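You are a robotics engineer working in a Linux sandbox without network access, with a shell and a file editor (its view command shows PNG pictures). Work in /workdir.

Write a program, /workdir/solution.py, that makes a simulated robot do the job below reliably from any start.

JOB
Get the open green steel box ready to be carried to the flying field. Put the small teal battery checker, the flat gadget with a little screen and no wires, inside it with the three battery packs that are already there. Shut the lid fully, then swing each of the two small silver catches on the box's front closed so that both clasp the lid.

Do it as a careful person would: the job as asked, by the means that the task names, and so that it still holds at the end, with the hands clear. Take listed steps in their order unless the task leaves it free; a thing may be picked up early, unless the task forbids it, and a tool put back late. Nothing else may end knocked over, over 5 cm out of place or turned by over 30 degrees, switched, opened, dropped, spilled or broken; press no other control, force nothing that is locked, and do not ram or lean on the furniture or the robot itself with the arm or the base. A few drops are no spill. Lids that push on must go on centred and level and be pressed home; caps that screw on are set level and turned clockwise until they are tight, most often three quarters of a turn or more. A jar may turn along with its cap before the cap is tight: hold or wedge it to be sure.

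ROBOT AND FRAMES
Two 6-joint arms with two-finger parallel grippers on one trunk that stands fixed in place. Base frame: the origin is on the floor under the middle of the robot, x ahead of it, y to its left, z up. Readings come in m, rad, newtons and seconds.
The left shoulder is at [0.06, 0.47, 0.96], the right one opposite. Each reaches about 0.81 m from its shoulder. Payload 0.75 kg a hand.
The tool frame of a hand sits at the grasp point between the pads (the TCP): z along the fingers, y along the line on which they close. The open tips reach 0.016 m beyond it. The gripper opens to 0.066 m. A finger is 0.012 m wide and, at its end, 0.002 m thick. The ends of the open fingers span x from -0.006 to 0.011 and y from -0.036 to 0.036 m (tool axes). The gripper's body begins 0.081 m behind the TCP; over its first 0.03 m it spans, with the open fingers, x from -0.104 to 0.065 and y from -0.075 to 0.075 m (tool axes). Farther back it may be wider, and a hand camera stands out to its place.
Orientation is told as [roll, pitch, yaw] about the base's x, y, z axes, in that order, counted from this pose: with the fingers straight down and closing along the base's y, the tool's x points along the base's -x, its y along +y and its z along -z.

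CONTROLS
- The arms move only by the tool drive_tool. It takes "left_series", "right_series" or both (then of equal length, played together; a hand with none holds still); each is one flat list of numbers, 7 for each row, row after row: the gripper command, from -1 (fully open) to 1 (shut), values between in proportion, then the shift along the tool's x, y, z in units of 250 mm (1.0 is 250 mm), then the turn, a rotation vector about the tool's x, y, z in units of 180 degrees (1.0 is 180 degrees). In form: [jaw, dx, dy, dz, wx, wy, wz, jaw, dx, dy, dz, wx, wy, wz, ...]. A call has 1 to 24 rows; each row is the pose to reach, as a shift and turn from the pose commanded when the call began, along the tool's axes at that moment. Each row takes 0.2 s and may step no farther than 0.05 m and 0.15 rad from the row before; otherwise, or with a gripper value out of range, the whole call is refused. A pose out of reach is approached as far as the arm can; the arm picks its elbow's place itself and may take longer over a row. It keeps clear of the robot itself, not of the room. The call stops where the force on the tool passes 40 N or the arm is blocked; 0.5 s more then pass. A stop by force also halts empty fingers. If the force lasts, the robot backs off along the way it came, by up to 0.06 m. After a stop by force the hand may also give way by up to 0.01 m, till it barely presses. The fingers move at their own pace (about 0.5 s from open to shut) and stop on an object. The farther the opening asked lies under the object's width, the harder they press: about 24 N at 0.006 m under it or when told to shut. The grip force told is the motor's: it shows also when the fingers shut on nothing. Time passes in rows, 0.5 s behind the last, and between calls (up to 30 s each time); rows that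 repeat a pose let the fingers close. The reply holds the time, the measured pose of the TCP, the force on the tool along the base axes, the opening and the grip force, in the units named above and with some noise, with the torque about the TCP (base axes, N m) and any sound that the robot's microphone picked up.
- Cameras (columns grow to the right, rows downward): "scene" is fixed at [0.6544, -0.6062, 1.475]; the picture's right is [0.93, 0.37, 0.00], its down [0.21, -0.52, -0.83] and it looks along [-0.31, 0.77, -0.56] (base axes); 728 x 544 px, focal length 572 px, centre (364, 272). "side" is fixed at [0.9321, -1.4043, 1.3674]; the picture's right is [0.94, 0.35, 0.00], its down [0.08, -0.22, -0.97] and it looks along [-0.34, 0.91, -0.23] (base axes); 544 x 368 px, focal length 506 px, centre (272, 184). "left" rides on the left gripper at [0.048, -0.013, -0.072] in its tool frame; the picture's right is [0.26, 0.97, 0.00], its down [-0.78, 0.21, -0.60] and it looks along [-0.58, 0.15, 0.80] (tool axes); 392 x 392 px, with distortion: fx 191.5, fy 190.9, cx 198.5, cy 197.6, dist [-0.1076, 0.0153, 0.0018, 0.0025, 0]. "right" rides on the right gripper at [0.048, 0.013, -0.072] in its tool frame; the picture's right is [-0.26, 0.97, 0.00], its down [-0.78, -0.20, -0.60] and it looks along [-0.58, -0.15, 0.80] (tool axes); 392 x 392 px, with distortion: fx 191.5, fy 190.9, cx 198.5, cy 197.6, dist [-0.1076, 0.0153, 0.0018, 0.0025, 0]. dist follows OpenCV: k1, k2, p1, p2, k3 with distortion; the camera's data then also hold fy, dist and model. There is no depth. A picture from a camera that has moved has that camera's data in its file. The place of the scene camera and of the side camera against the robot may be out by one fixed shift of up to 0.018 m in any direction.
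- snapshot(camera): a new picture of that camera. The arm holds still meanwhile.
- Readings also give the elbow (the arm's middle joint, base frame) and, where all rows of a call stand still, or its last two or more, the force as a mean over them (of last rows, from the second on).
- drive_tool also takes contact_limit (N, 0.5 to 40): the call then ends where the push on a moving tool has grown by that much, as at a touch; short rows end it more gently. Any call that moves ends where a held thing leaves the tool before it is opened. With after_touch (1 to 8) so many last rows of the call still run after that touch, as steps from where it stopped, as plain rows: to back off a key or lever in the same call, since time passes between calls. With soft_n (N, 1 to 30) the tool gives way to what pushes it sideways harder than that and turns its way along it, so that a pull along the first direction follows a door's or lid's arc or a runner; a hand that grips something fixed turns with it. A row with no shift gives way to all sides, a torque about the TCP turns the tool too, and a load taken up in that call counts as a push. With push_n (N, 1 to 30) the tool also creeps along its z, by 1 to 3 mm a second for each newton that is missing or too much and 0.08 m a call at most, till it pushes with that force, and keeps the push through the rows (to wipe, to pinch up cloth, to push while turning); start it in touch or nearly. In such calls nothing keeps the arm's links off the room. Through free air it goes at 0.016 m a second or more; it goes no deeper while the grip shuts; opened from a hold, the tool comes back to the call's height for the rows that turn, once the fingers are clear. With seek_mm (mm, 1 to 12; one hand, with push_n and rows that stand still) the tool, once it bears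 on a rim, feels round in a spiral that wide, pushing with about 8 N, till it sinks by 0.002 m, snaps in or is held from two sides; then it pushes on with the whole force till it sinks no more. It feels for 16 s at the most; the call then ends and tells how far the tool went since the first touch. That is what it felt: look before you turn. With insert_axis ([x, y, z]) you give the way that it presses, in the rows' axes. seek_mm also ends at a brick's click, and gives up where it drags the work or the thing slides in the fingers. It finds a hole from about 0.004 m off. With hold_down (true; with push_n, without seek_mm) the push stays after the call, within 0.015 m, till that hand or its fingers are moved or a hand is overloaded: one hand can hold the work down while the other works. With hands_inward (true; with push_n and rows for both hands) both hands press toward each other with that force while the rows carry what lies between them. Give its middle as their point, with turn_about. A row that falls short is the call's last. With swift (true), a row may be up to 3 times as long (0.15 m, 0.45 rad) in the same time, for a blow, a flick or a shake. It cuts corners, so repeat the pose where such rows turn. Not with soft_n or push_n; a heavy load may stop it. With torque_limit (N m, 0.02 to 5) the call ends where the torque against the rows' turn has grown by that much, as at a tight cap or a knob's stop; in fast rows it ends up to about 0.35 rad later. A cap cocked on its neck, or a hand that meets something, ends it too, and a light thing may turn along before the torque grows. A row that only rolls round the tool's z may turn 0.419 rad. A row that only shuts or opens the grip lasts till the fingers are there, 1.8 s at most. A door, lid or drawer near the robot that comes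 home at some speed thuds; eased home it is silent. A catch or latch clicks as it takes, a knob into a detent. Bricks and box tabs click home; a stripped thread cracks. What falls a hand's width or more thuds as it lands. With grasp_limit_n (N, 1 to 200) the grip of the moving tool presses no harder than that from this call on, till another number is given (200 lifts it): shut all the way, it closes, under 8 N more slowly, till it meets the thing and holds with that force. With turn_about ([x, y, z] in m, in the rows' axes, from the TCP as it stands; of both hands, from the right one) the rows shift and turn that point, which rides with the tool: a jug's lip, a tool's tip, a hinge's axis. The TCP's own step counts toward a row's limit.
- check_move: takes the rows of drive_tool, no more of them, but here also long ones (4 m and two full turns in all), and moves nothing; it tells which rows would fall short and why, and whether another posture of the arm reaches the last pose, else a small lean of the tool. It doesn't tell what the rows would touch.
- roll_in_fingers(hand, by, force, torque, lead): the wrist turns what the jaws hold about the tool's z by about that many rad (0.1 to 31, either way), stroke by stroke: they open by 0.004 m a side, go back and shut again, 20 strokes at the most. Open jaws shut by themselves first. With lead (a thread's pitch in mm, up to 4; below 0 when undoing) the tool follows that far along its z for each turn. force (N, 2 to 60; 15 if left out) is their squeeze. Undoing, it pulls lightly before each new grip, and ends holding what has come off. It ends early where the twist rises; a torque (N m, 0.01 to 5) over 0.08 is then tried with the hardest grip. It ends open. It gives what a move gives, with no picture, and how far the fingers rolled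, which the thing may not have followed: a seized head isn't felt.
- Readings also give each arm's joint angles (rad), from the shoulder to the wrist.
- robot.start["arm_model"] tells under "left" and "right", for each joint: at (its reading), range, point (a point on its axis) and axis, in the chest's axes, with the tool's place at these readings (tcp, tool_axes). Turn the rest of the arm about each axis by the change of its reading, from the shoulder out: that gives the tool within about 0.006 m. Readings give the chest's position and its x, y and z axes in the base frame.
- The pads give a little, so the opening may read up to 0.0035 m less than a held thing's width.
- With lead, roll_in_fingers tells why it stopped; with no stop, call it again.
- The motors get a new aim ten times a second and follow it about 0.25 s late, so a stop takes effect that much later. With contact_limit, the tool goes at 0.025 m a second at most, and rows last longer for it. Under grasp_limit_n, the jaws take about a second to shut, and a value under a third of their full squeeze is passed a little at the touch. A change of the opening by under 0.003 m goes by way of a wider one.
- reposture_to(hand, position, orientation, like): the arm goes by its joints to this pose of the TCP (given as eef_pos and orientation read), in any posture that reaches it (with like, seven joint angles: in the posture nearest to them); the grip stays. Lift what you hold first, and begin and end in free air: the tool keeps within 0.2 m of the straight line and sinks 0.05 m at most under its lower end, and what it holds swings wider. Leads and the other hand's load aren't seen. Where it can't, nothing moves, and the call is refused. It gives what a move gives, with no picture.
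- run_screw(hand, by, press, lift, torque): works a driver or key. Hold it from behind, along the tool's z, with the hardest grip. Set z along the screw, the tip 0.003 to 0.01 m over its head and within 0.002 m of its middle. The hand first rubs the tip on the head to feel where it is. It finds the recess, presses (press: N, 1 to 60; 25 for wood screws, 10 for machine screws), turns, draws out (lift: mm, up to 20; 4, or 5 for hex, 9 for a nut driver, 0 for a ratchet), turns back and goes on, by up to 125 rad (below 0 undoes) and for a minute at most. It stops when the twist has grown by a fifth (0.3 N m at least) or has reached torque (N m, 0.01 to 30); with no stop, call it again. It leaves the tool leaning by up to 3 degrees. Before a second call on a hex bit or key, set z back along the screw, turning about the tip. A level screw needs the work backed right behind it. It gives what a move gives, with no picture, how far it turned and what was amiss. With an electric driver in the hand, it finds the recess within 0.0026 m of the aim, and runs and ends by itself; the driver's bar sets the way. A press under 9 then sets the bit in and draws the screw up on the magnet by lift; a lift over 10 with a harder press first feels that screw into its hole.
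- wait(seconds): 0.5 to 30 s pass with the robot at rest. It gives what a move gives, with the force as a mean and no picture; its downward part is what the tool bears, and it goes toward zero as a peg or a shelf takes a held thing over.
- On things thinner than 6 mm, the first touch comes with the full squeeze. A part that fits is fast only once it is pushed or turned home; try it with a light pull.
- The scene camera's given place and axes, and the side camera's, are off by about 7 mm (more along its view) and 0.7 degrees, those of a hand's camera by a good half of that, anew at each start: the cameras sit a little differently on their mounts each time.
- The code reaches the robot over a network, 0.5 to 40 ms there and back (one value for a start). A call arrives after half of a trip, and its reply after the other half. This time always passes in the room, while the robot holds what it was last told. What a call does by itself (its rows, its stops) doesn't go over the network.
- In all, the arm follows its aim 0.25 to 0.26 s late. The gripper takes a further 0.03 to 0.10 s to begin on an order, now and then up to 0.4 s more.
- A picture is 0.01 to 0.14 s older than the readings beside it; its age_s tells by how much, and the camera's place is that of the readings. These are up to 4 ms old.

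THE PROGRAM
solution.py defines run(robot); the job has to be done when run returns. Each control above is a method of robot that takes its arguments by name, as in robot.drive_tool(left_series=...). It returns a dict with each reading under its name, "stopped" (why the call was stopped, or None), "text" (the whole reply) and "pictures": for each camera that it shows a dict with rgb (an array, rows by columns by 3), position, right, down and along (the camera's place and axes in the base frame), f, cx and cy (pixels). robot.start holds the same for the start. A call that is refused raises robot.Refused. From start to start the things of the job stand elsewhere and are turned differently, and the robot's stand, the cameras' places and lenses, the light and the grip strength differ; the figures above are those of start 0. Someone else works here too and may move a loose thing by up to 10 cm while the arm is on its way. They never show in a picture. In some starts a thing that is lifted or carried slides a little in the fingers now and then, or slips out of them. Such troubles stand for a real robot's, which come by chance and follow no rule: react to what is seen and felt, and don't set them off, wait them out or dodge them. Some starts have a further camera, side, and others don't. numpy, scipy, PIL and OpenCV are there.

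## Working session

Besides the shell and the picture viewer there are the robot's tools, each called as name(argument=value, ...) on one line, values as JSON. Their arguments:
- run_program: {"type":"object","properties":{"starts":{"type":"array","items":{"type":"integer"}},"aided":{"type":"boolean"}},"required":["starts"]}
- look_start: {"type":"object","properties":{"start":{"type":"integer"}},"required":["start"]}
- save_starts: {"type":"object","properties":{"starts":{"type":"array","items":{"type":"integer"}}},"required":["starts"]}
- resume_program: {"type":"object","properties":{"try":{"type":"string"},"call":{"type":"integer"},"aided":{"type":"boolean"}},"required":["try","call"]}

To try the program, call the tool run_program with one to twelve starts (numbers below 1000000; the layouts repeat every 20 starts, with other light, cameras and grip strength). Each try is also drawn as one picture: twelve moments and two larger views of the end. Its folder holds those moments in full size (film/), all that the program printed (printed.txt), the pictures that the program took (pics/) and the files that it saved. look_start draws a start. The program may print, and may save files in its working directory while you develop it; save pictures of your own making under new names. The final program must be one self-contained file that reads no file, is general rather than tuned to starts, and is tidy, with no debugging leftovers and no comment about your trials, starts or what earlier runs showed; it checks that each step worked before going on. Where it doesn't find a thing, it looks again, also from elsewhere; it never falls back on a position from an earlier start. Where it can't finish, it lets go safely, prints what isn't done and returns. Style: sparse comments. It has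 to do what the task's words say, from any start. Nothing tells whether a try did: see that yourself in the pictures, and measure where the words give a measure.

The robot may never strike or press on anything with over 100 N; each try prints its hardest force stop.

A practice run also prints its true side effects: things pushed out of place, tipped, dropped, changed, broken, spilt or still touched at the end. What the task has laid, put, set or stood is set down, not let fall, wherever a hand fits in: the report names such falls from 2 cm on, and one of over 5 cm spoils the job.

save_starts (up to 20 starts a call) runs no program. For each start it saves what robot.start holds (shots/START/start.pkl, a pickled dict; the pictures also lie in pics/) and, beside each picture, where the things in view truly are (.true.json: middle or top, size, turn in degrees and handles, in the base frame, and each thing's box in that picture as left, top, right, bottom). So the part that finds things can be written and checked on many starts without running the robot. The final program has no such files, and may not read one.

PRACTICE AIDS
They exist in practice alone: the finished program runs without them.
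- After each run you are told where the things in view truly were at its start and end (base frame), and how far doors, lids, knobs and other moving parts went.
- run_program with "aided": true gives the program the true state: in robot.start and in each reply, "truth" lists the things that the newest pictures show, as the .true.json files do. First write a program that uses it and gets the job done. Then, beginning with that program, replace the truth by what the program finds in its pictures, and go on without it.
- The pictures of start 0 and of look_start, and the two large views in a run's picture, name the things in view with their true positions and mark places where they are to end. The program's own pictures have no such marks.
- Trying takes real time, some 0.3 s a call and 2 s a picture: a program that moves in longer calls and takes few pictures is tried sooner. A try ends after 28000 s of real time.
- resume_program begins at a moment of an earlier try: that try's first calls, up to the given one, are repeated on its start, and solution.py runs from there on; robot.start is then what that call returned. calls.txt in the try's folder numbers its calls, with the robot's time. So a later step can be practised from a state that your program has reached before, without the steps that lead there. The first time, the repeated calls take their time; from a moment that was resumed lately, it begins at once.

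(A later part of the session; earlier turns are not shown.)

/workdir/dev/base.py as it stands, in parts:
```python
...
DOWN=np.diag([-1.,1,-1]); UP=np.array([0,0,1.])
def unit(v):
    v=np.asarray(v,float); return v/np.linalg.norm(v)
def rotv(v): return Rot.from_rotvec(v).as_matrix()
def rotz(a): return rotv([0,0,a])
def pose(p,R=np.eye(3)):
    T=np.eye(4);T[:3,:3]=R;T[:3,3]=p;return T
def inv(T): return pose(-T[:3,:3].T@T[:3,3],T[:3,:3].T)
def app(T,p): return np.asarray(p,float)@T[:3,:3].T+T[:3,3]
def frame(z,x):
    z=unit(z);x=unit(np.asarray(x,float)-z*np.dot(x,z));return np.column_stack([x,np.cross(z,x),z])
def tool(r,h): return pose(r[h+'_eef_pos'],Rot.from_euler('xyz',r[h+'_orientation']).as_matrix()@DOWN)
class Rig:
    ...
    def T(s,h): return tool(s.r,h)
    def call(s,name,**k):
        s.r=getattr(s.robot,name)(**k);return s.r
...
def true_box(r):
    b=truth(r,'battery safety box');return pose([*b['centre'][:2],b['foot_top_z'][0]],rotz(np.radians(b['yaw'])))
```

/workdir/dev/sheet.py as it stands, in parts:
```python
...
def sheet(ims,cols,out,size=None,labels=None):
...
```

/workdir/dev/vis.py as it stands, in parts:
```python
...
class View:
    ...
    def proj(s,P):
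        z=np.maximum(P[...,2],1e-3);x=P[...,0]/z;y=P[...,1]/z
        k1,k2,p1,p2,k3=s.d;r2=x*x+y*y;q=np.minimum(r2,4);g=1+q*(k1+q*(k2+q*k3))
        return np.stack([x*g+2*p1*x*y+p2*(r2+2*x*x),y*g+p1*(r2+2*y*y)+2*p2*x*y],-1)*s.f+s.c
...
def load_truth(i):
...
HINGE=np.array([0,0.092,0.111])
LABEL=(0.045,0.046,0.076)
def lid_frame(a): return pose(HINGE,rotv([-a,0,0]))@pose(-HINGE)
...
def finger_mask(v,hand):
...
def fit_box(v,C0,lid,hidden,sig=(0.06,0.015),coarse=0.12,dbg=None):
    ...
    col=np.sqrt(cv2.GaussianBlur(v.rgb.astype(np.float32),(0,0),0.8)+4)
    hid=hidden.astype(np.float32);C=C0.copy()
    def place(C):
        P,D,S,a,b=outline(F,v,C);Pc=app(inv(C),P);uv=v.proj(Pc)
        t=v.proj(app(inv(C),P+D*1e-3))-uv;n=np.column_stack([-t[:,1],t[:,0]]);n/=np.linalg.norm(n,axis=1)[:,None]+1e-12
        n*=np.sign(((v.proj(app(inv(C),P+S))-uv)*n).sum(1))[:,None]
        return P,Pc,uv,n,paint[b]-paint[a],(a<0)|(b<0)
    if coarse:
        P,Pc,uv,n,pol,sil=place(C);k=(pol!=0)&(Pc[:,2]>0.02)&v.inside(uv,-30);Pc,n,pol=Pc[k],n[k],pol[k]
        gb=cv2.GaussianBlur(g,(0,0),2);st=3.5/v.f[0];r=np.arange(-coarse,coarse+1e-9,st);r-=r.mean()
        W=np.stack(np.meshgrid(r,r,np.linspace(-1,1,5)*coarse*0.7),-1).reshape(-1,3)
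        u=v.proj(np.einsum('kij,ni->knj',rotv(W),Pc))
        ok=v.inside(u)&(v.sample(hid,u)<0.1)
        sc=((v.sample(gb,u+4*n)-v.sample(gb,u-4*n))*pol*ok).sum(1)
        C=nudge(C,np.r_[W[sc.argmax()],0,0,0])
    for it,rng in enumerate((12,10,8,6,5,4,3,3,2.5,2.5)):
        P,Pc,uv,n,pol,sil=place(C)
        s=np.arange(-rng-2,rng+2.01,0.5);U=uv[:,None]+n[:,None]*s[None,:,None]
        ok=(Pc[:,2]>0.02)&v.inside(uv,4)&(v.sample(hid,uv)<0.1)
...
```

View /workdir/v/s.png

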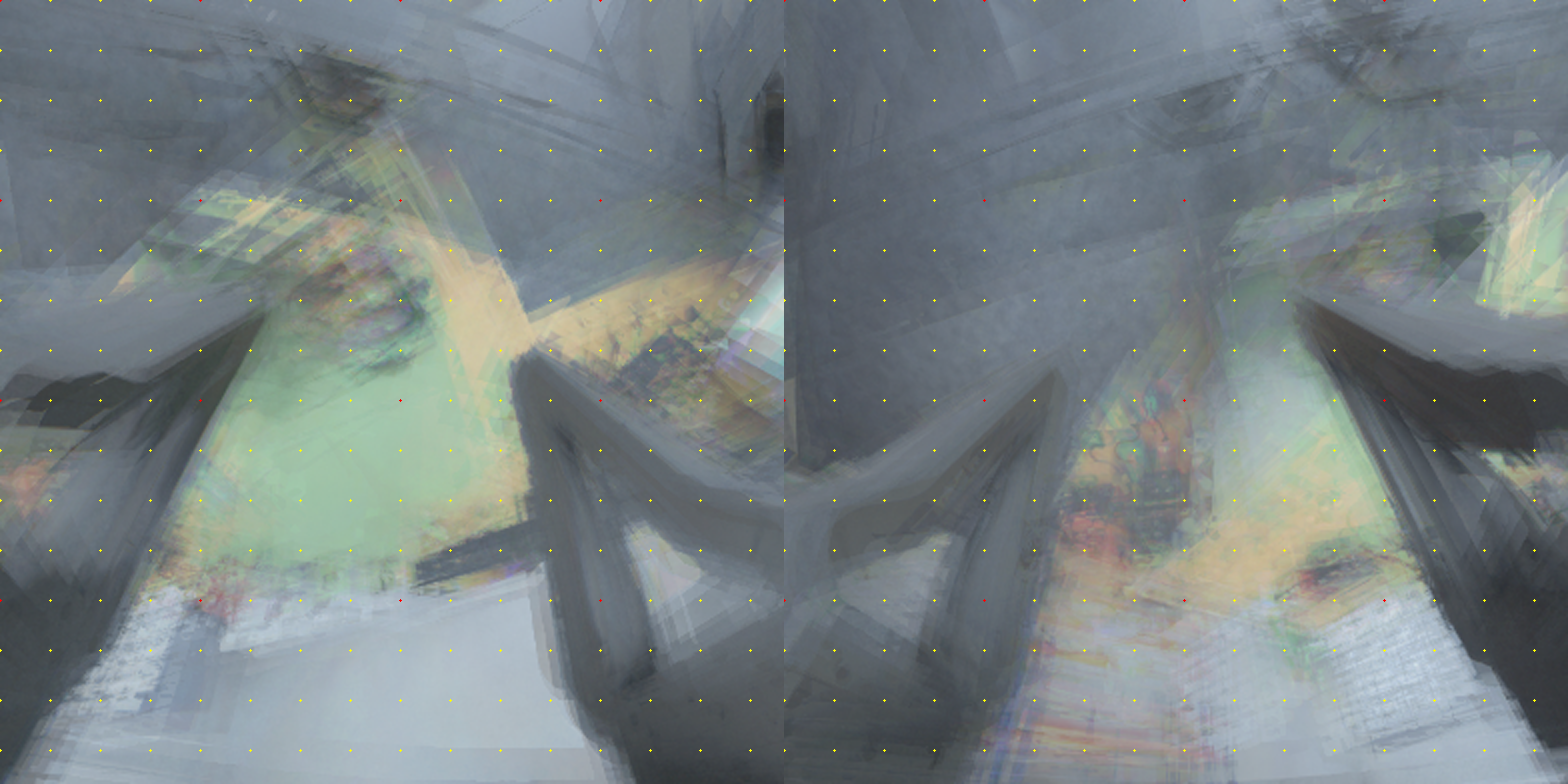

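```bash
cd /workdir; python3 - <<'E'
s=open('dev/vis.py').read()
s=s.replace("Pc,n,pol=Pc[k],n[k],pol[k]\n","Pc,n,pol=Pc[k],n[k],pol[k]\n        if len(Pc)<20: return None\n")
open('dev/vis.py','w').write(s)
E
python3 -m dev.t3 | grep -vE "side" | cut -c1-110
```

```text
0 scene q 0.75 400 pos [-21.1   5.5  -1.9] rot [-0.1 -0.3 -0.9]  0.10s
0 left q 0.67 187 pos [ 3.1 -6.2 -7.2] rot [ 1.5 -2.3  0.2] tcp [ 5.9 -4.1 -4.9] 0.06s
0 right q 0.89 132 pos [-5.6  1.8 10.9] rot [ 1.4  1.3 -0.4] tcp [-7.4  3.3  9.5] 0.06s
1 scene q 0.53 236 pos [ 11.2  12.1 -10.6] rot [-0.5 -0.1  0.1]  0.09s
1 left None
1 right q 0.82 210 pos [10.8 -6.   8. ] rot [-0.7  2.6  1.9] tcp [ 8.  -5.4  6.2] 0.07s
2 scene q 0.82 286 pos [ -5.6 -21.7   4.9] rot [ 1.4 -0.4 -0.5]  0.06s
2 left q 0.68 175 pos [-5.3  4.2  8.3] rot [-2.4  3.  -0.3] tcp [-9.1  0.8  5.5] 0.07s
2 right None
3 scene q 0.73 358 pos [-0.5 -4.  -8.4] rot [ 0.8 -0.3  0.4]  0.12s
3 left q 0.52 159 pos [0.5 2.5 0.5] rot [ 2.8  2.1 -6.1] tcp [-0.8  1.1 -0.6] 0.06s
3 right None
4 scene q 0.67 269 pos [-17.4 -25.8   9.1] rot [1.2 0.2 0.1]  0.07s
4 left q 0.48 158 pos [ -1.2 -12.3   7.9] rot [0.2 1.3 0.7] tcp [ -2.9 -11.5   6.9] 0.06s
4 right None
5 scene q 0.70 282 pos [-5.7 -1.3  7.7] rot [-0.2 -0.6 -1.1]  0.06s
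5 left q 0.46 132 pos [5.6 6.9 2.6] rot [ 0.   2.5 -0.5] tcp [2.5 6.6 0.6] 0.07s
5 right q 0.18 6 pos [3.9 5.1 5.3] rot [ 3.9 -3.4  0.4] tcp [ 8.1 10.1  7.5] 0.03s
6 scene q 0.65 393 pos [8.7 7.2 7.5] rot [-0.4 -0.2 -0.5]  0.11s
6 left q 0.71 173 pos [ 0.3 -5.4 -5.2] rot [ 1.4 -0.7  1.3] tcp [ 0.8 -2.5 -4.3] 0.06s
6 right q 0.90 123 pos [-1.   9.7  6.9] rot [ 2.3 -0.2  1.4] tcp [-0.6 13.7  6.6] 0.05s
7 scene q 0.81 346 pos [-14.5   5.9  -5.2] rot [-0.6  0.1  0.5]  0.08s
7 left q 0.71 191 pos [ 5.6 -6.5 -4.3] rot [ 2.4 -2.3 -0.5] tcp [ 8.6 -3.9 -1.8] 0.06s
7 right None
8 scene q 0.78 324 pos [-10.5   7.7   2.4] rot [0.5 0.2 0.6]  0.12s
8 left q 0.61 153 pos [ 2.1 -1.5 -6.7] rot [ 1.2 -2.4 -1.9] tcp [ 5.6 -1.5 -4.4] 0.06s
8 right q 0.78 171 pos [-7.2  5.8  3. ] rot [-0.1 -1.   0.1] tcp [-5.9  5.8  3.8] 0.07s
9 scene q 0.68 261 pos [ 11.8 -18.   17.8] rot [ 0.7 -0.1 -1.4]  0.07s
9 left q 0.64 191 pos [-1.2 -8.6 -3.1] rot [-1.8 -1.7 -1.3] tcp [  1.2 -11.9  -2. ] 0.07s
9 right q 0.45 11 pos [3.8 4.1 4.8] rot [ 3.4 -2.5 -1.5] tcp [6.7 7.  6.3] 0.03s
10 scene q 0.55 263 pos [-3.3  1.1 13.4] rot [ 0.2 -0.5  0.3]  0.08s
10 left q 0.71 182 pos [ 2.3  0.4 -2.8] rot [-0.1  2.2 -1. ] tcp [-0.3 -0.5 -4.6] 0.06s
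10 right q 0.61 157 pos [-11.3  12.5   2.6] rot [0.2 2.  3.5] tcp [-13.2  15.6   0.9] 0.06s
11 scene q 0.65 332 pos [-32.6   4.5 -12. ] rot [-0.2  0.2 -0.1]  0.11s
11 left q 0.95 20 pos [-0.9 -0.5  0.8] rot [-0.3  0.4 -0.4] tcp [-1.3 -1.2  0.4] 0.03s
11 right q 0.55 69 pos [  7.3  -1.2 -18.1] rot [-3.5  0.8 -2.7] tcp [  5.5  -7.9 -17.8] 0.05s
12 scene q 0.87 283 pos [-14.6 -20.3  17.2] rot [ 0.3 -0.4 -0.3]  0.08s
12 left q 0.63 153 pos [-2.1  4.4  3.6] rot [0.4 2.8 1.4] tcp [-6.1  5.9  1.4] 0.06s
12 right q 0.76 177 pos [-2.3 -7.6 -7.8] rot [-1.4 -3.3  4.2] tcp [ 2.6 -5.6 -4.6] 0.06s
13 scene q 0.70 292 pos [14.4 -2.   9.5] rot [ 0.6  0.6 -0.1]  0.08s
13 left q 0.73 166 pos [ 1.3 -3.5  1.9] rot [ 1.7 -0.2  0.9] tcp [ 1.3 -0.7  2.5] 0.06s
13 right q 0.32 8 pos [5.  5.8 6.5] rot [ 5.4 -3.6 -1. ] tcp [ 9.3 11.6  8.7] 0.03s
14 scene q 0.71 398 pos [-26.2   0.4  -4.8] rot [-0.  -0.9 -1. ]  0.14s
14 left q 0.63 176 pos [ 6.5 -2.3 -7.6] rot [ 1.1 -0.5  2.7] tcp [ 6.4  1.4 -6.9] 0.06s
14 right None
15 scene q 0.64 296 pos [-12.2  -1.3   0.1] rot [-0.4 -0.9 -0.6]  0.10s
15 left q 0.63 177 pos [ 0.7  0.2 -2.5] rot [-1.6 -0.3  1.8] tcp [ 0.6 -0.2 -2.7] 0.07s
15 right q 0.75 159 pos [-4.5 -4.7 -6.8] rot [ 5.6  1.1 -0.2] tcp [-6.   2.3 -8.7] 0.06s
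16 scene q 0.76 505 pos [-12.9   2.4 -13.5] rot [ 0.5 -0.5  0.5]  0.11s
16 left q 0.54 162 pos [ 7.7 -8.3 -2.2] rot [0.8 0.8 5.5] tcp [ 5.1 -2.9 -2.7] 0.06s
16 right q 0.84 150 pos [-1.1 -3.2  4.2] rot [-0.5  0.4  2.2] tcp [-1.2 -2.   3.9] 0.06s
17 scene q 0.75 352 pos [-11.    3.6  -0.7] rot [-0.4 -0.4 -0.2]  0.07s
17 left q 0.64 184 pos [ 8.5 -9.5 -6.6] rot [ 1.1 -2.1  2.5] tcp [10.5 -6.  -4.5] 0.06s
17 right q 0.70 141 pos [ 1.1 -9.1 -9.3] rot [2.6 0.  2. ] tcp [ 1.5 -4.1 -9.9] 0.06s
18 scene q 0.77 352 pos [-12.6  -3.   14.8] rot [-0.5 -0.2 -0.8]  0.10s
18 left q 0.68 198 pos [-2.7  5.5 -3.1] rot [ 1.  -0.6 -1.8] tcp [-1.6  5.2 -2.3] 0.06s
18 right q 0.72 173 pos [-5.5  6.  -2.2] rot [-1.8 -0.  -1.1] tcp [-5.8  2.8 -1.7] 0.06s
19 scene q 0.64 316 pos [ 9.3 -8.3  8.5] rot [0.4 0.1 0.7]  0.07s
19 left q 0.60 168 pos [2.7 3.6 6.7] rot [ 0.2  2.2 -0.8] tcp [0.1 3.3 5. ] 0.07s
19 right q 0.45 13 pos [1.5 4.2 3.9] rot [ 3.6 -0.9 -0.5] tcp [2.6 8.3 4. ] 0.03s
```

View /workdir/v/s.png

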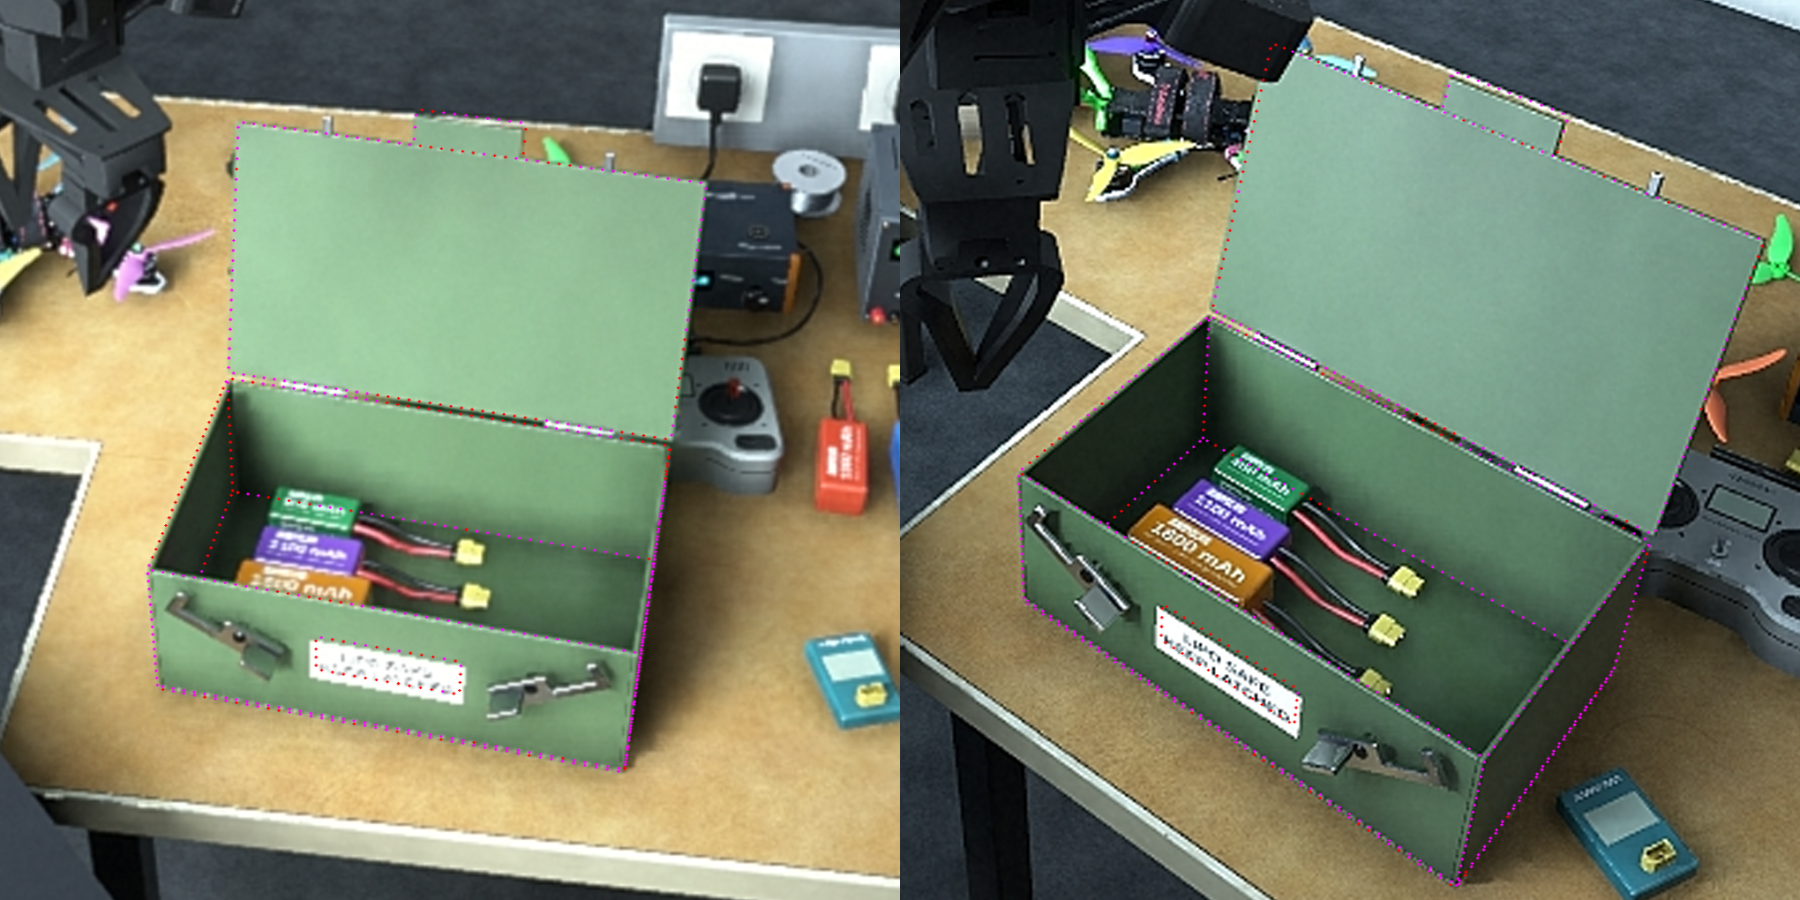

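```bash
cd /workdir; cat >> dev/vis.py <<'E'
def rectify(v,C,o,ex,ey,xr,yr,res=0.00025,grid=0.01):
    xs=np.arange(xr[0],xr[1],res);ys=np.arange(yr[1],yr[0],-res)
    P=np.asarray(o)+xs[None,:,None]*np.asarray(ex)+ys[:,None,None]*np.asarray(ey)
    uv=v.proj(app(inv(C),P)).astype(np.float32)
    im=cv2.remap(v.rgb[:,:,::-1].copy(),uv,None,cv2.INTER_CUBIC)
    if grid:
      for x in np.arange(np.ceil(xr[0]/grid),xr[1]/grid):
        for y in np.arange(np.ceil(yr[0]/grid),yr[1]/grid):
            cv2.circle(im,(int(round((x*grid-xr[0])/res)),int(round((yr[1]-y*grid)/res))),2 if x%5==0 and y%5==0 else 1,(0,0,255) if x%5==0 and y%5==0 else (255,0,255),-1)
    return im
E
sed -i 's/LABEL=(0.045,0.046,0.076)/LABEL=(0.048,0.039,0.075)/' dev/vis.py
cat > dev/t4.py <<'E'
from dev.vis import *
from dev.sheet import sheet
ims=[]
s=pickle.load(open(f'shots/16/start.pkl','rb'));B,_=load_truth(16)
v=View(s['pictures']['scene']);C=fit_box(v,inv(B)@v.T,np.radians(105),finger_mask(v,None),coarse=0.04,sig=(0.02,0.02))[0]
ims.append(rectify(v,C,[0,-0.09,0],[1,0,0],[0,0,1],(-0.16,0.16),(-0.005,0.12),0.00035))
L=lid_frame(np.radians(105))
ims.append(rectify(v,inv(L)@C,[0,0,0.11],[1,0,0],[0,-1,0],(-0.16,0.16),(0.0,0.125),0.00035))
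st,log=pickle.load(open('runs/003_start0/log.pkl','rb'));B,_=load_truth(0)
for tag,c,r in log:
    if tag=='front':
        v=View(r['pictures'][c]);d={};o=fit_box(v,inv(B)@v.T,np.radians(105),finger_mask(v,c),dbg=d);C=o[0]
        Ct=B@C;T=tool(r,c);Tt=Ct@inv(v.T)@T
        print(o[1:3],'rot',np.degrees(Rot.from_matrix(Ct[:3,:3]@v.T[:3,:3].T).as_rotvec()).round(1),((Tt[:3,3]-T[:3,3])*1000).round(1),C[:3,3])
        ims.append(rectify(v,C,[0,-0.09,0],[1,0,0],[0,0,1],(-0.16,0.16),(-0.005,0.12),0.00035))
sheet(ims[:2]+ims[3:],2,'v/s.png')
E
python3 -m dev.t4
```

```text
(np.float64(0.7542662116040956), 248) rot [ 0.4 -2.7 -1. ] [ 2.2 -3.  -3.9] [-0.0053 -0.1814  0.3184]
(np.float64(0.678030303030303), 199) rot [-0.3 -1.6 -2.4] [ 4.  -7.2  2.3] [-0.0585 -0.2096  0.1978]
(np.float64(0.6756756756756757), 129) rot [-1.  -1.7 -3.4] [ 1.7 -8.6  2.4] [-0.0607 -0.2094  0.141 ]
```

View /workdir/v/s.png

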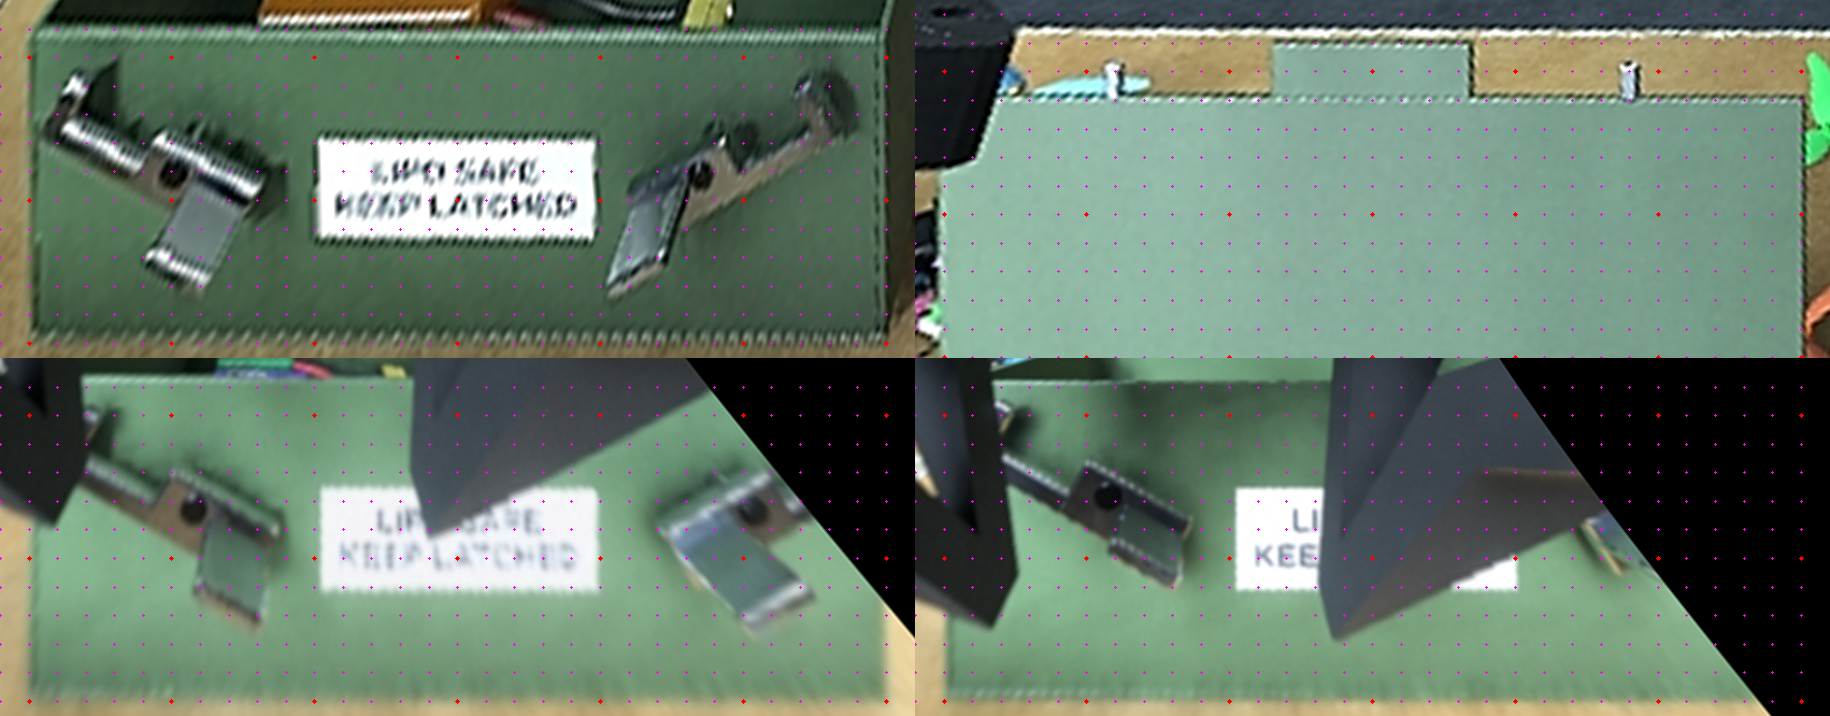

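```bash
cd /workdir; cat > dev/kin.py <<'E'
L1,L2,L3,BEND=0.3059,0.3,0.1997,0.196
SH={'left':np.array([0.06,0.47,0.96]),'right':np.array([0.06,-0.47,0.96])}
SG={'left':np.array([-1,1,1,-1,1,-1.]),'right':np.ones(6)}
def roty(a): return rotv([0,a,0])
def joints(r,h): return np.array(r[h+'_joint angles'])[[0,1,3,4,5,6]]*SG[h]
def fk(h,q,full=False):
    R0=rotz(q[0]);e=SH[h]+R0@roty(q[1]+BEND)@[0,0,L1];R2=R0@roty(q[1]+q[2]);w=e+R2@[0,0,L2]
    R3=R2@rotz(q[3]);R=R3@roty(q[4])@rotz(q[5]);T=pose(w+R@[0,0,L3],R)
    if not full: return T
    ax=np.array([UP,R0[:,1],R0[:,1],R2[:,2],R3[:,1],R[:,2]]);pt=np.array([SH[h],SH[h],e,w,w,w])
    return T,np.vstack([np.cross(ax,T[:3,3]-pt).T,ax.T])
def ik(h,T,near=None):
    w=T[:3,3]-T[:3,2]*L3-SH[h];d=np.linalg.norm(w)
    if d>L1+L2-1e-4: return None
    a=np.arctan2(w[1],w[0]);q1=np.arctan2(np.hypot(w[0],w[1]),w[2])-np.arccos((L1*L1+d*d-L2*L2)/(2*L1*d))-BEND
    q2=np.pi-np.arccos((L1*L1+L2*L2-d*d)/(2*L1*L2))+BEND
    M=(rotz(a)@roty(q1+q2)).T@T[:3,:3];S=[]
    for s in(1,-1):
        S.append(np.array([a,q1,q2,np.arctan2(s*M[1,2],s*M[0,2]),s*np.arccos(np.clip(M[2,2],-1,1)),np.arctan2(s*M[2,1],-s*M[2,0])]))
    if near is None: return S[0]
    return min(S,key=lambda q:np.abs(q-near).sum())
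class Rig2(Rig):
    def __init__(s,robot):
        super().__init__(robot);s.cmd={h:s.T(h) for h in SH};s.tr=[]
    def go(s,h,T,step=0.04,turn=0.12,hold=1,**k):
        while True:
            D=inv(s.cmd[h])@T;d=D[:3,3];w=Rot.from_matrix(D[:3,:3]).as_rotvec()
            n=max(1,int(np.ceil(max(np.linalg.norm(d)/step,np.linalg.norm(w)/turn))));m=min(n,24-hold)
            fr=[(i+1)/n for i in range(m)];fr+=[fr[-1]]*hold
            s.call('drive_tool',**{h+'_series':[float(x) for f in fr for x in (s.jaw[h],*(d*f/0.25),*(w*f/np.pi))]},**k)
            s.cmd[h]=s.cmd[h]@pose(d*fr[-1],rotv(w*fr[-1]))
            s.tr.append((h,s.cmd[h].copy(),{a:b for a,b in s.r.items() if a not in('pictures',)}))
            if s.r['stopped']: print('STOP',s.r['stopped'])
            if m==n or s.r['stopped']: return s.r
    def snap(s,c,tag=''):
        r=s.robot.snapshot(camera=c);s.log.append((tag,c,{**s.r,**r,'k':len(s.tr)-1}));return r['pictures'][c]
    def save(s): pickle.dump((s.robot.start,s.log,s.tr),open('log.pkl','wb'))
E
cat > dev/e2.py <<'E'
def run(robot):
    g=Rig2(robot);B=true_box(robot.start);rng=np.random.default_rng(int(B[0,3]*1000))
    park={'left':pose([0.3,0.47,1.15],DOWN),'right':pose([0.3,-0.47,1.15],DOWN)}
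    for h in park: g.go(h,park[h])
    for h in('left','right'):
        n=0
        while n<9:
            p=np.array([rng.uniform(-0.13,0.13),rng.uniform(-0.2,-0.1),rng.uniform(0.17,0.27)])
            z=unit([rng.uniform(-0.6,0.6),rng.uniform(-0.1,0.6),-1]);a=rng.uniform(-0.6,0.6)
            T=B@pose(p,frame(z,[np.sin(a),-np.cos(a),0]));q=ik(h,T)
            if q is None or q[2]<0.55 or q[4]<0.3 or q[4]>2.0 or abs(q[5])>2.6 or T[0,3]<0.25: continue
            n+=1;g.go(h,T);g.snap(h,'box')
            for k in range(3):
                T=pose(T[:3,3]+rng.normal(0,1,3)*rng.choice([0.003,0.008,0.012]),T[:3,:3]);g.go(h,T)
                if k==2: g.snap(h,'box')
        g.go(h,pose(g.cmd[h][:3,3]*[1,1,0]+[0,0,1.1],g.cmd[h][:3,:3]));g.go(h,park[h])
    g.save()
E
cat dev/base.py dev/kin.py dev/e2.py > solution.py; cat dev/base.py dev/kin.py > dev/lib.py; python3 -c "
from dev.lib import *
for i in range(3):
  s=pickle.load(open(f'shots/{i}/start.pkl','rb'))
  for h in SH:
    q=joints(s,h);print(fk(h,q)[:3,3]-tool(s,h)[:3,3],ik(h,tool(s,h),q)-q)
"
```

```text
[ 0.0002 -0.0003 -0.0002] [-0.0013 -0.0009  0.0006  0.0028  0.0005 -0.001 ]
[ 0.0001  0.0004 -0.0003] [-0.0002 -0.0019  0.0022 -0.0001 -0.0004  0.0017]
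[-0.0001 -0.0002 -0.    ] [ 0.0009  0.     -0.0002  0.0001 -0.0002  0.0006]
[-0.0001  0.0001 -0.0001] [ 0.0005 -0.0012  0.0007 -0.0012 -0.0019  0.0008]
[-0.      0.      0.0004] [-0.0007 -0.0001  0.0017  0.0013 -0.0011 -0.0009]
[-0.0005  0.0001  0.    ] [-0.0005  0.001  -0.0008  0.0017 -0.0012  0.0021]
```

run_program(starts=[0,8], aided=true)

```text
start 0: the program ran to its end; ended at 101 s after 114 calls; force stops 0; side effects: none; picture: runs/004_start0/film.png
truly, at the start (base frame, m): battery checker middle [0.631, -0.071, 0.761], turned 0.0 degrees; battery safety box middle [0.461, 0.102, 0.805], turned -52.0 degrees; safety box lid middle [0.553, 0.175, 0.952], turned to 105.0 degrees (shut 0.0, open 105.0); left box catch middle [0.325, 0.113, 0.823], turned to 60.0 degrees (shut 0.0, open 60.0); right box catch middle [0.441, -0.033, 0.823], turned to 60.0 degrees (shut 0.0, open 60.0); battery pack middle [0.402, 0.148, 0.77], turned -50.0 degrees; battery pack middle [0.431, 0.179, 0.765], turned -52.0 degrees; battery pack middle [0.459, 0.209, 0.765], turned -53.0 degrees; red battery wire middle [0.447, 0.086, 0.761]; red battery wire middle [0.469, 0.122, 0.761]; black battery wire middle [0.455, 0.092, 0.761]; black battery wire middle [0.477, 0.129, 0.761]; red battery wire middle [0.493, 0.156, 0.761]; black battery wire middle [0.501, 0.162, 0.761]
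truly, at the end (base frame, m): battery checker middle [0.631, -0.071, 0.761], turned 0.0 degrees; battery safety box middle [0.461, 0.102, 0.805], turned -52.0 degrees; safety box lid middle [0.553, 0.175, 0.952], turned to 105.0 degrees (shut 0.0, open 105.0); left box catch middle [0.325, 0.113, 0.823], turned to 60.0 degrees (shut 0.0, open 60.0); right box catch middle [0.441, -0.033, 0.823], turned to 60.0 degrees (shut 0.0, open 60.0); yellow propeller middle [0.344, 0.57, 0.784], turned -45.0 degrees; rear right motor middle [0.356, 0.565, 0.772], turned to -0.0 degrees (shut 0.0, open 360.0); front battery strap middle [0.435, 0.621, 0.796], turned to 0.0 degrees (shut -20.0, open 20.0); rear battery strap middle [0.409, 0.65, 0.786], turned to 0.0 degrees (shut -20.0, open 20.0); front right motor middle [0.484, 0.527, 0.772], turned to -0.0 degrees (shut 0.0, open 360.0); racing drone middle [0.424, 0.638, 0.782], turned 73.0 degrees; carton lid middle [0.225, 0.793, 0.844], turned to -0.0 degrees (shut 0.0, open 150.0)
truly, parts that move: safety box lid turns from 0 (shut) to 105 (open) degrees: 105 at the start, 105 to 105 on the way, 105 at the end; left box catch turns from 0 (shut) to 60 (open) degrees: 60 at the start, 60 to 60 on the way, 60 at the end; right box catch turns from 0 (shut) to 60 (open) degrees: 60 at the start, 60 to 60 on the way, 60 at the end; rear right motor turns from 0 (shut) to 360 (open) degrees: -0 at the start, -0 to -0 on the way, -0 at the end; front battery strap turns from -20 (shut) to 20 (open) degrees: 0 at the start, 0 to 0 on the way, 0 at the end; rear battery strap turns from -20 (shut) to 20 (open) degrees: 0 at the start, 0 to 0 on the way, 0 at the end; front right motor turns from 0 (shut) to 360 (open) degrees: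 -0 at the start, -0 to -0 on the way, -0 at the end; carton lid turns from 0 (shut) to 150 (open) degrees: -0 at the start, -0 to -0 on the way, -0 at the end

start 8: the program ran to its end; ended at 106 s after 114 calls; force stops 0; side effects: none; picture: runs/004_start8/film.png
truly, at the start (base frame, m): battery checker middle [0.523, -0.286, 0.761], turned -78.0 degrees; battery safety box middle [0.421, 0.033, 0.805], turned -95.0 degrees; safety box lid middle [0.539, 0.023, 0.952], turned to 105.0 degrees (shut 0.0, open 105.0); left box catch middle [0.33, 0.135, 0.823], turned to 60.0 degrees (shut 0.0, open 60.0); right box catch middle [0.314, -0.051, 0.823], turned to 60.0 degrees (shut 0.0, open 60.0); battery pack middle [0.411, 0.107, 0.77], turned -94.0 degrees; red battery wire middle [0.4, 0.031, 0.761]; black battery wire middle [0.41, 0.03, 0.761]; battery pack middle [0.452, 0.11, 0.765], turned -95.0 degrees; red battery wire middle [0.441, 0.043, 0.761]; orange pack's plug middle [0.402, -0.013, 0.757], turned 176.0 degrees; black battery wire middle [0.451, 0.042, 0.761]
truly, at the end (base frame, m): battery checker middle [0.523, -0.286, 0.761], turned -78.0 degrees; battery safety box middle [0.421, 0.033, 0.805], turned -95.0 degrees; safety box lid middle [0.539, 0.023, 0.952], turned to 105.0 degrees (shut 0.0, open 105.0); left box catch middle [0.33, 0.135, 0.823], turned to 60.0 degrees (shut 0.0, open 60.0); right box catch middle [0.314, -0.051, 0.823], turned to 60.0 degrees (shut 0.0, open 60.0)
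truly, parts that move: safety box lid turns from 0 (shut) to 105 (open) degrees: 105 at the start, 105 to 105 on the way, 105 at the end; left box catch turns from 0 (shut) to 60 (open) degrees: 60 at the start, 60 to 60 on the way, 60 at the end; right box catch turns from 0 (shut) to 60 (open) degrees: 60 at the start, 60 to 60 on the way, 60 at the end
```

```bash
cd /workdir; cat > dev/t5.py <<'E'
from dev.lib import *
import sys
for run in('004_start0','004_start8'):
  st,log,tr=pickle.load(open(f'runs/{run}/log.pkl','rb'))
  for h in SH:
    X=[];prev=joints(st,h)
    for hh,T,r in tr:
        if hh!=h: continue
        q=ik(h,tool(r,h),joints(r,h));qc=ik(h,T,q);_,J=fk(h,q,True)
        tau=J.T@np.r_[r[h+'_ft_force'],r[h+'_torque']]
        X.append([qc-q,q-prev,tau,q]);prev=q
    X=np.array(X)
    print(run,h)
    for j in range(6):
        e,dq,tau=X[:,0,j],X[:,1,j],X[:,2,j];big=np.abs(dq)>0.01
        A=np.column_stack([np.sign(dq),np.ones(len(dq))])[big];c,res=np.linalg.lstsq(A,e[big],rcond=None)[:2]
        A2=np.column_stack([e,np.ones(len(e))]);c2=np.linalg.lstsq(A2,tau,rcond=None)[0]
        print(' j',j,'hyst,offset mrad',(c*1000).round(1),'res %.1f'%(np.std(A@c-e[big])*1000),' kp,t0',c2.round(2),'res %.2f'%np.std(A2@c2-tau))
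E
python3 -m dev.t5
```

```text
004_start0 left
 j 0 hyst,offset mrad [1.5 0.4] res 7.3  kp,t0 [-15.38   0.16] res 1.12
 j 1 hyst,offset mrad [18.8 -7. ] res 7.6  kp,t0 [-3.56  0.18] res 1.48
 j 2 hyst,offset mrad [ 7.9 -6.1] res 12.4  kp,t0 [-204.17   -0.9 ] res 3.10
 j 3 hyst,offset mrad [ 0.5 -3.3] res 6.9  kp,t0 [-4.52 -0.04] res 0.36
 j 4 hyst,offset mrad [4.  3.1] res 8.8  kp,t0 [11.1  -0.06] res 2.87
 j 5 hyst,offset mrad [1.4 4.1] res 7.5  kp,t0 [ 0.56 -0.01] res 0.04Traceback (most recent call last):
  File "<frozen runpy>", line 203, in _run_module_as_main
  File "<frozen runpy>", line 88, in _run_code
  File "/workdir/dev/t5.py", line 11, in <module>
    X.append([qc-q,q-prev,tau,q]);prev=q
              ~~^~
TypeError: unsupported operand type(s) for -: 'NoneType' and 'float'
```

```bash
cd /workdir; cat > dev/t5.py <<'E'
from dev.lib import *
np.set_printoptions(precision=1,suppress=True,linewidth=200,floatmode='fixed')
for run in('004_start0',):
  st,log,tr=pickle.load(open(f'runs/{run}/log.pkl','rb'))
  for h in ('left',):
    prev=joints(st,h);pc=prev
    for hh,T,r in tr[:30]:
        if hh!=h: continue
        q=ik(h,tool(r,h),joints(r,h));qc=ik(h,T,q);_,J=fk(h,q,True)
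        if qc is None: print('none');continue
        tau=J.T@np.r_[r[h+'_ft_force'],r[h+'_torque']]
        print('dqc',((qc-pc)*1000).round().astype(int),'e',((qc-q)*1000).round().astype(int),'tau',tau,'dp',(tool(r,h)[:3,3]-T[:3,3])*1000);prev=q;pc=qc
E
python3 -m dev.t5
```

```text
dqc [ 862 -451  506    2  -63  862] e [-18  -5   2  11  -7 -17] tau [-0.4  0.1 -3.7 -0.3 -2.5 -0.1] dp [-0.3  2.2 -0.6]
dqc [-1164   428   396   662 -1155 -2453] e [  0  13 -13  -7  -3   6] tau [ 1.9 -0.1  3.8 -0.4  2.7 -0.1] dp [-0.6  4.3  1.4]
dqc [-13  17  27  37 -28 -58] e [ 0 11  6 -6 -7  6] tau [ 0.1 -2.3 -2.5  0.4 -0.2 -0.1] dp [ 1.5 -0.8  6.7]
dqc [  6   0  47  38 -39 -45] e [ 6  9  8 -8 -9 11] tau [-0.3 -2.7 -2.8  0.4 -0.3 -0.0] dp [ 0.0 -2.7  6.6]
dqc [ -3  15 -10   5  -2  -9] e [  3  10  -2 -10  -6  11] tau [ 0.7 -1.5 -0.1  0.1  0.9 -0.0] dp [0.2 0.5 4.3]
dqc [ -88  101 -529 -302  710 1036] e [ -1  14 -16  -7   8  11] tau [ 1.5  1.0  4.8 -0.4  2.7 -0.0] dp [0.7 3.4 1.3]
dqc [ -2  36  -7   3 -26 -15] e [ -1  15 -17  -5   2   6] tau [ 1.7  0.7  4.5 -0.3  3.2  0.0] dp [0.1 4.5 1.7]
dqc [ 0  7 -4  0 -2 -1] e [  1  12 -13  -5  -1   5] tau [ 1.1  0.6  4.4 -0.6  3.1  0.0] dp [-0.6  3.6  1.7]
dqc [ 15   8   9   2 -21   6] e [ 5 11 -4 -3 -2  9] tau [ 0.4 -0.6  1.5 -0.3  1.6 -0.1] dp [-1.8  0.7  3.8]
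dqc [ 170  -43  140   -7 -358 -423] e [  7 -25   1  -2  -3   3] tau [-1.6  0.3 -3.9  0.0 -2.7 -0.0] dp [ -2.5  -1.6 -11.1]
dqc [ -1  56  -9  16 -42 -27] e [ 5  7 -4 -2 -8  3] tau [ 0.8  1.0  4.8 -0.7  3.0 -0.0] dp [-2.6  1.0  1.5]
dqc [ -2  27 -76 -15  45  24] e [ 3  7 -5 -6  0  8] tau [ 1.1  0.9  5.0 -0.5  2.9  0.0] dp [-0.9  0.6  2.2]
dqc [ 21 -60  18 -18  30  43] e [  5 -30  11  -6  -2   5] tau [-1.6  0.4 -4.6  0.3 -3.6  0.0] dp [  0.2  -3.5 -10.5]
dqc [  88   -3  -91 -497  275 -102] e [  4 -28  -4  -2   5   0] tau [-0.6  3.1  1.3 -0.1 -0.8  0.0] dp [ -1.2  -1.0 -13.6]
dqc [  4  18 -40   0  23   2] e [-1 -9 -6  0  4 -2] tau [-1.0  2.5  3.8 -0.2  1.4  0.0] dp [-0.0  0.6 -5.9]
dqc [-27  20 -30   3   8 -28] e [-5  8 -9  2  6 -5] tau [0.2 1.0 5.1 0.2 3.2 0.0] dp [1.0 2.1 0.7]
dqc [  1  -3  21   0 -18   2] e [-4  5  7  1  1 -5] tau [ 0.4 -2.2 -2.0  0.0 -0.2  0.0] dp [ 2.4 -0.7  4.7]
dqc [  65  -83  196  -25 -165  446] e [  3 -31   8  -9  -1   7] tau [-0.1  0.1 -4.9 -0.2 -3.2 -0.0] dp [  1.2  -1.4 -11.3]
dqc [ 33 -14  55  -8 -38  40] e [  7 -32   8  -9   0  11] tau [-0.2  0.0 -4.8 -0.1 -3.0  0.1] dp [  0.1  -2.2 -11.2]
dqc [ 25 -25  73  -8 -44  33] e [  9 -31  10  -8   0  12] tau [ 0.2 -0.2 -5.0 -0.1 -3.0  0.0] dp [-0.6 -3.1 -9.9]
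dqc [ 28  20  15  -8 -32  36] e [  8 -10  10  -7  -2  11] tau [ 0.1 -1.1 -3.3 -0.0 -1.4  0.0] dp [-0.1 -3.1 -1.5]
dqc [-313  393 -688  696  303 -338] e [ -3  12 -15   1   6   2] tau [ 2.1  0.4  3.6 -0.3  3.1 -0.0] dp [0.2 2.9 1.2]
dqc [-24 -19  30   4   4 -26] e [-2 -9  1 -1  6  2] tau [-0.9 -1.0 -3.5  0.4 -2.8 -0.1] dp [ 1.3 -0.8 -4.5]
dqc [-24 -39  68   7 -12 -37] e [ -3 -33   2   0   1   0] tau [-1.9 -0.1 -5.3  0.6 -4.3 -0.0] dp [  1.8   0.2 -16.7]
dqc [ -7 -38  54   3 -10 -15] e [ -2 -34   6   0  -2   1] tau [-1.7  0.2 -5.1  0.6 -4.1  0.0] dp [  1.3  -0.6 -15.6]
dqc [  49 -416  614  -32 -376  338] e [  8 -26   7 -13  -4  17] tau [-1.7  0.8 -3.9  0.3 -2.6 -0.0] dp [-0.4 -2.8 -7.7]
dqc [ 56  24 -22 -14 -29  55] e [  6  -2  -4 -10  -1  14] tau [ 0.7  0.8  3.9 -0.4  2.4  0.0] dp [-1.2  0.1 -1.9]
dqc [-59  -8  10  17  27 -61] e [ 1 -9  3 -5  7  9] tau [ 0.0 -0.9 -3.6  0.7 -2.0 -0.0] dp [ 0.8 -2.3 -2.1]
dqc [-42  28  46  43 -41 -95] e [ 3  5  9 -7 -5 12] tau [ 0.2 -2.3 -2.4  0.5 -0.2 -0.1] dp [ 0.8 -2.3  5.6]
```

```bash
cd /workdir; cat > dev/t6.py <<'E'
from dev.lib import *
from scipy.optimize import least_squares
np.set_printoptions(precision=1,suppress=True,linewidth=200,floatmode='fixed')
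def loads(q):
    re=L1*np.sin(q[1]+BEND);rw=L2*np.sin(q[1]+q[2]);R=roty(q[1]+q[2])@rotz(q[3])@roty(q[4]);rt=L3*R[0,2]
    return np.array([0,(2.2*re+1.5*rw+0.5*rt),(1.5*rw+0.5*rt),0,0,0])
for run in('004_start0','004_start8'):
  st,log,tr=pickle.load(open(f'runs/{run}/log.pkl','rb'))
  for h in SH:
    T0=tool(st,h);rec=[(T,r) for hh,T,r in tr if hh==h]
    Q=np.array([ik(h,tool(r,h),joints(r,h)) if ik(h,tool(r,h)) is not None else joints(r,h) for T,r in rec])
    dQ=np.diff(np.vstack([joints(st,h),Q]),axis=0);small=np.r_[False,[np.linalg.norm(rec[i][0][:3,3]-rec[i-1][0][:3,3])<0.04 for i in range(1,len(rec))]]
    LD=np.array([loads(q) for q in Q])
    def res(x,ret=False):
        off=T0@pose(x[:3]*1e-3,rotv(x[3:6]*1e-3))@inv(T0);E=[]
        for (T,r),q in zip(rec,Q):
            qc=ik(h,off@T,q);E.append((qc-q)*1000 if qc is not None else np.full(6,np.nan))
        E=np.array(E);m=(np.abs(dQ)>0.006)&np.isfinite(E)&(small[:,None]|(np.abs(dQ)>0.15))
        pred=np.sign(dQ)*(x[6:12]+LD*np.r_[0,x[12:14],0,0,0])+LD*np.r_[0,x[14:16],0,0,0]
        R=np.where(m,E-pred,0)
        if ret: return R,m,E
        return np.r_[R.ravel(),x[:6]*0.05]
    o=least_squares(res,np.zeros(16),loss='soft_l1',f_scale=2,diff_step=None,x_scale=1.0);R,m,E=res(o.x,True)
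    print(run,h,'off',o.x[:6],'fric',o.x[6:12],'fric/load',o.x[12:14],'sag/load',o.x[14:16],'rms',np.sqrt((R**2).sum(0)/m.sum(0)),'load',LD[:,1].min().round(2),LD[:,1].max().round(2))
    print('   start orientation',st[h+'_orientation'],st[h+'_eef_pos'])
E
python3 -m dev.t6
```

```text
004_start0 left off [  2.7   2.9  -5.4  16.4 -10.8  -1.1] fric [  3.5   2.3 -10.4   3.2   4.5   4.2] fric/load [23.1 45.2] sag/load [-33.0  -2.5] rms [ 2.5  4.1 11.2  3.5  8.1  3.2] load 0.33 1.06
   start orientation [0.007, 0.005, 0.0] [0.3001, 0.1895, 1.1561]
004_start0 right off [ -0.5  -6.2  14.8 -10.4  -6.8  -2.7] fric [ 1.1 11.5 14.1  1.2  5.0  1.9] fric/load [11.5  7.0] sag/load [ -5.4 -18.8] rms [ 7.0 22.0 56.9  5.3 36.2 15.9] load 0.33 1.04
   start orientation [-0.009, 0.005, 0.002] [0.2768, -0.087, 1.1553]
004_start8 left off [ 1.0  2.2 -5.2 12.2 -8.2  0.1] fric [  2.5   5.4 -59.6   3.1   2.0   3.4] fric/load [ 18.0 146.7] sag/load [-26.3  -5.1] rms [1.1 2.3 4.7 2.2 4.0 2.6] load 0.33 0.97
   start orientation [0.01, 0.005, 0.0] [0.2599, 0.1294, 1.1554]
004_start8 right off [  2.0  -2.3  -7.0 -18.5 -10.4   0.7] fric [ 2.6 13.9 46.0  4.0  5.3  3.2] fric/load [  8.4 -80.9] sag/load [-26.2 -22.4] rms [ 0.8  8.8 31.1  3.2 24.1  1.9] load 0.32 1.08
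   start orientation [-0.009, 0.005, 0.0] [0.2617, -0.1256, 1.178]
```

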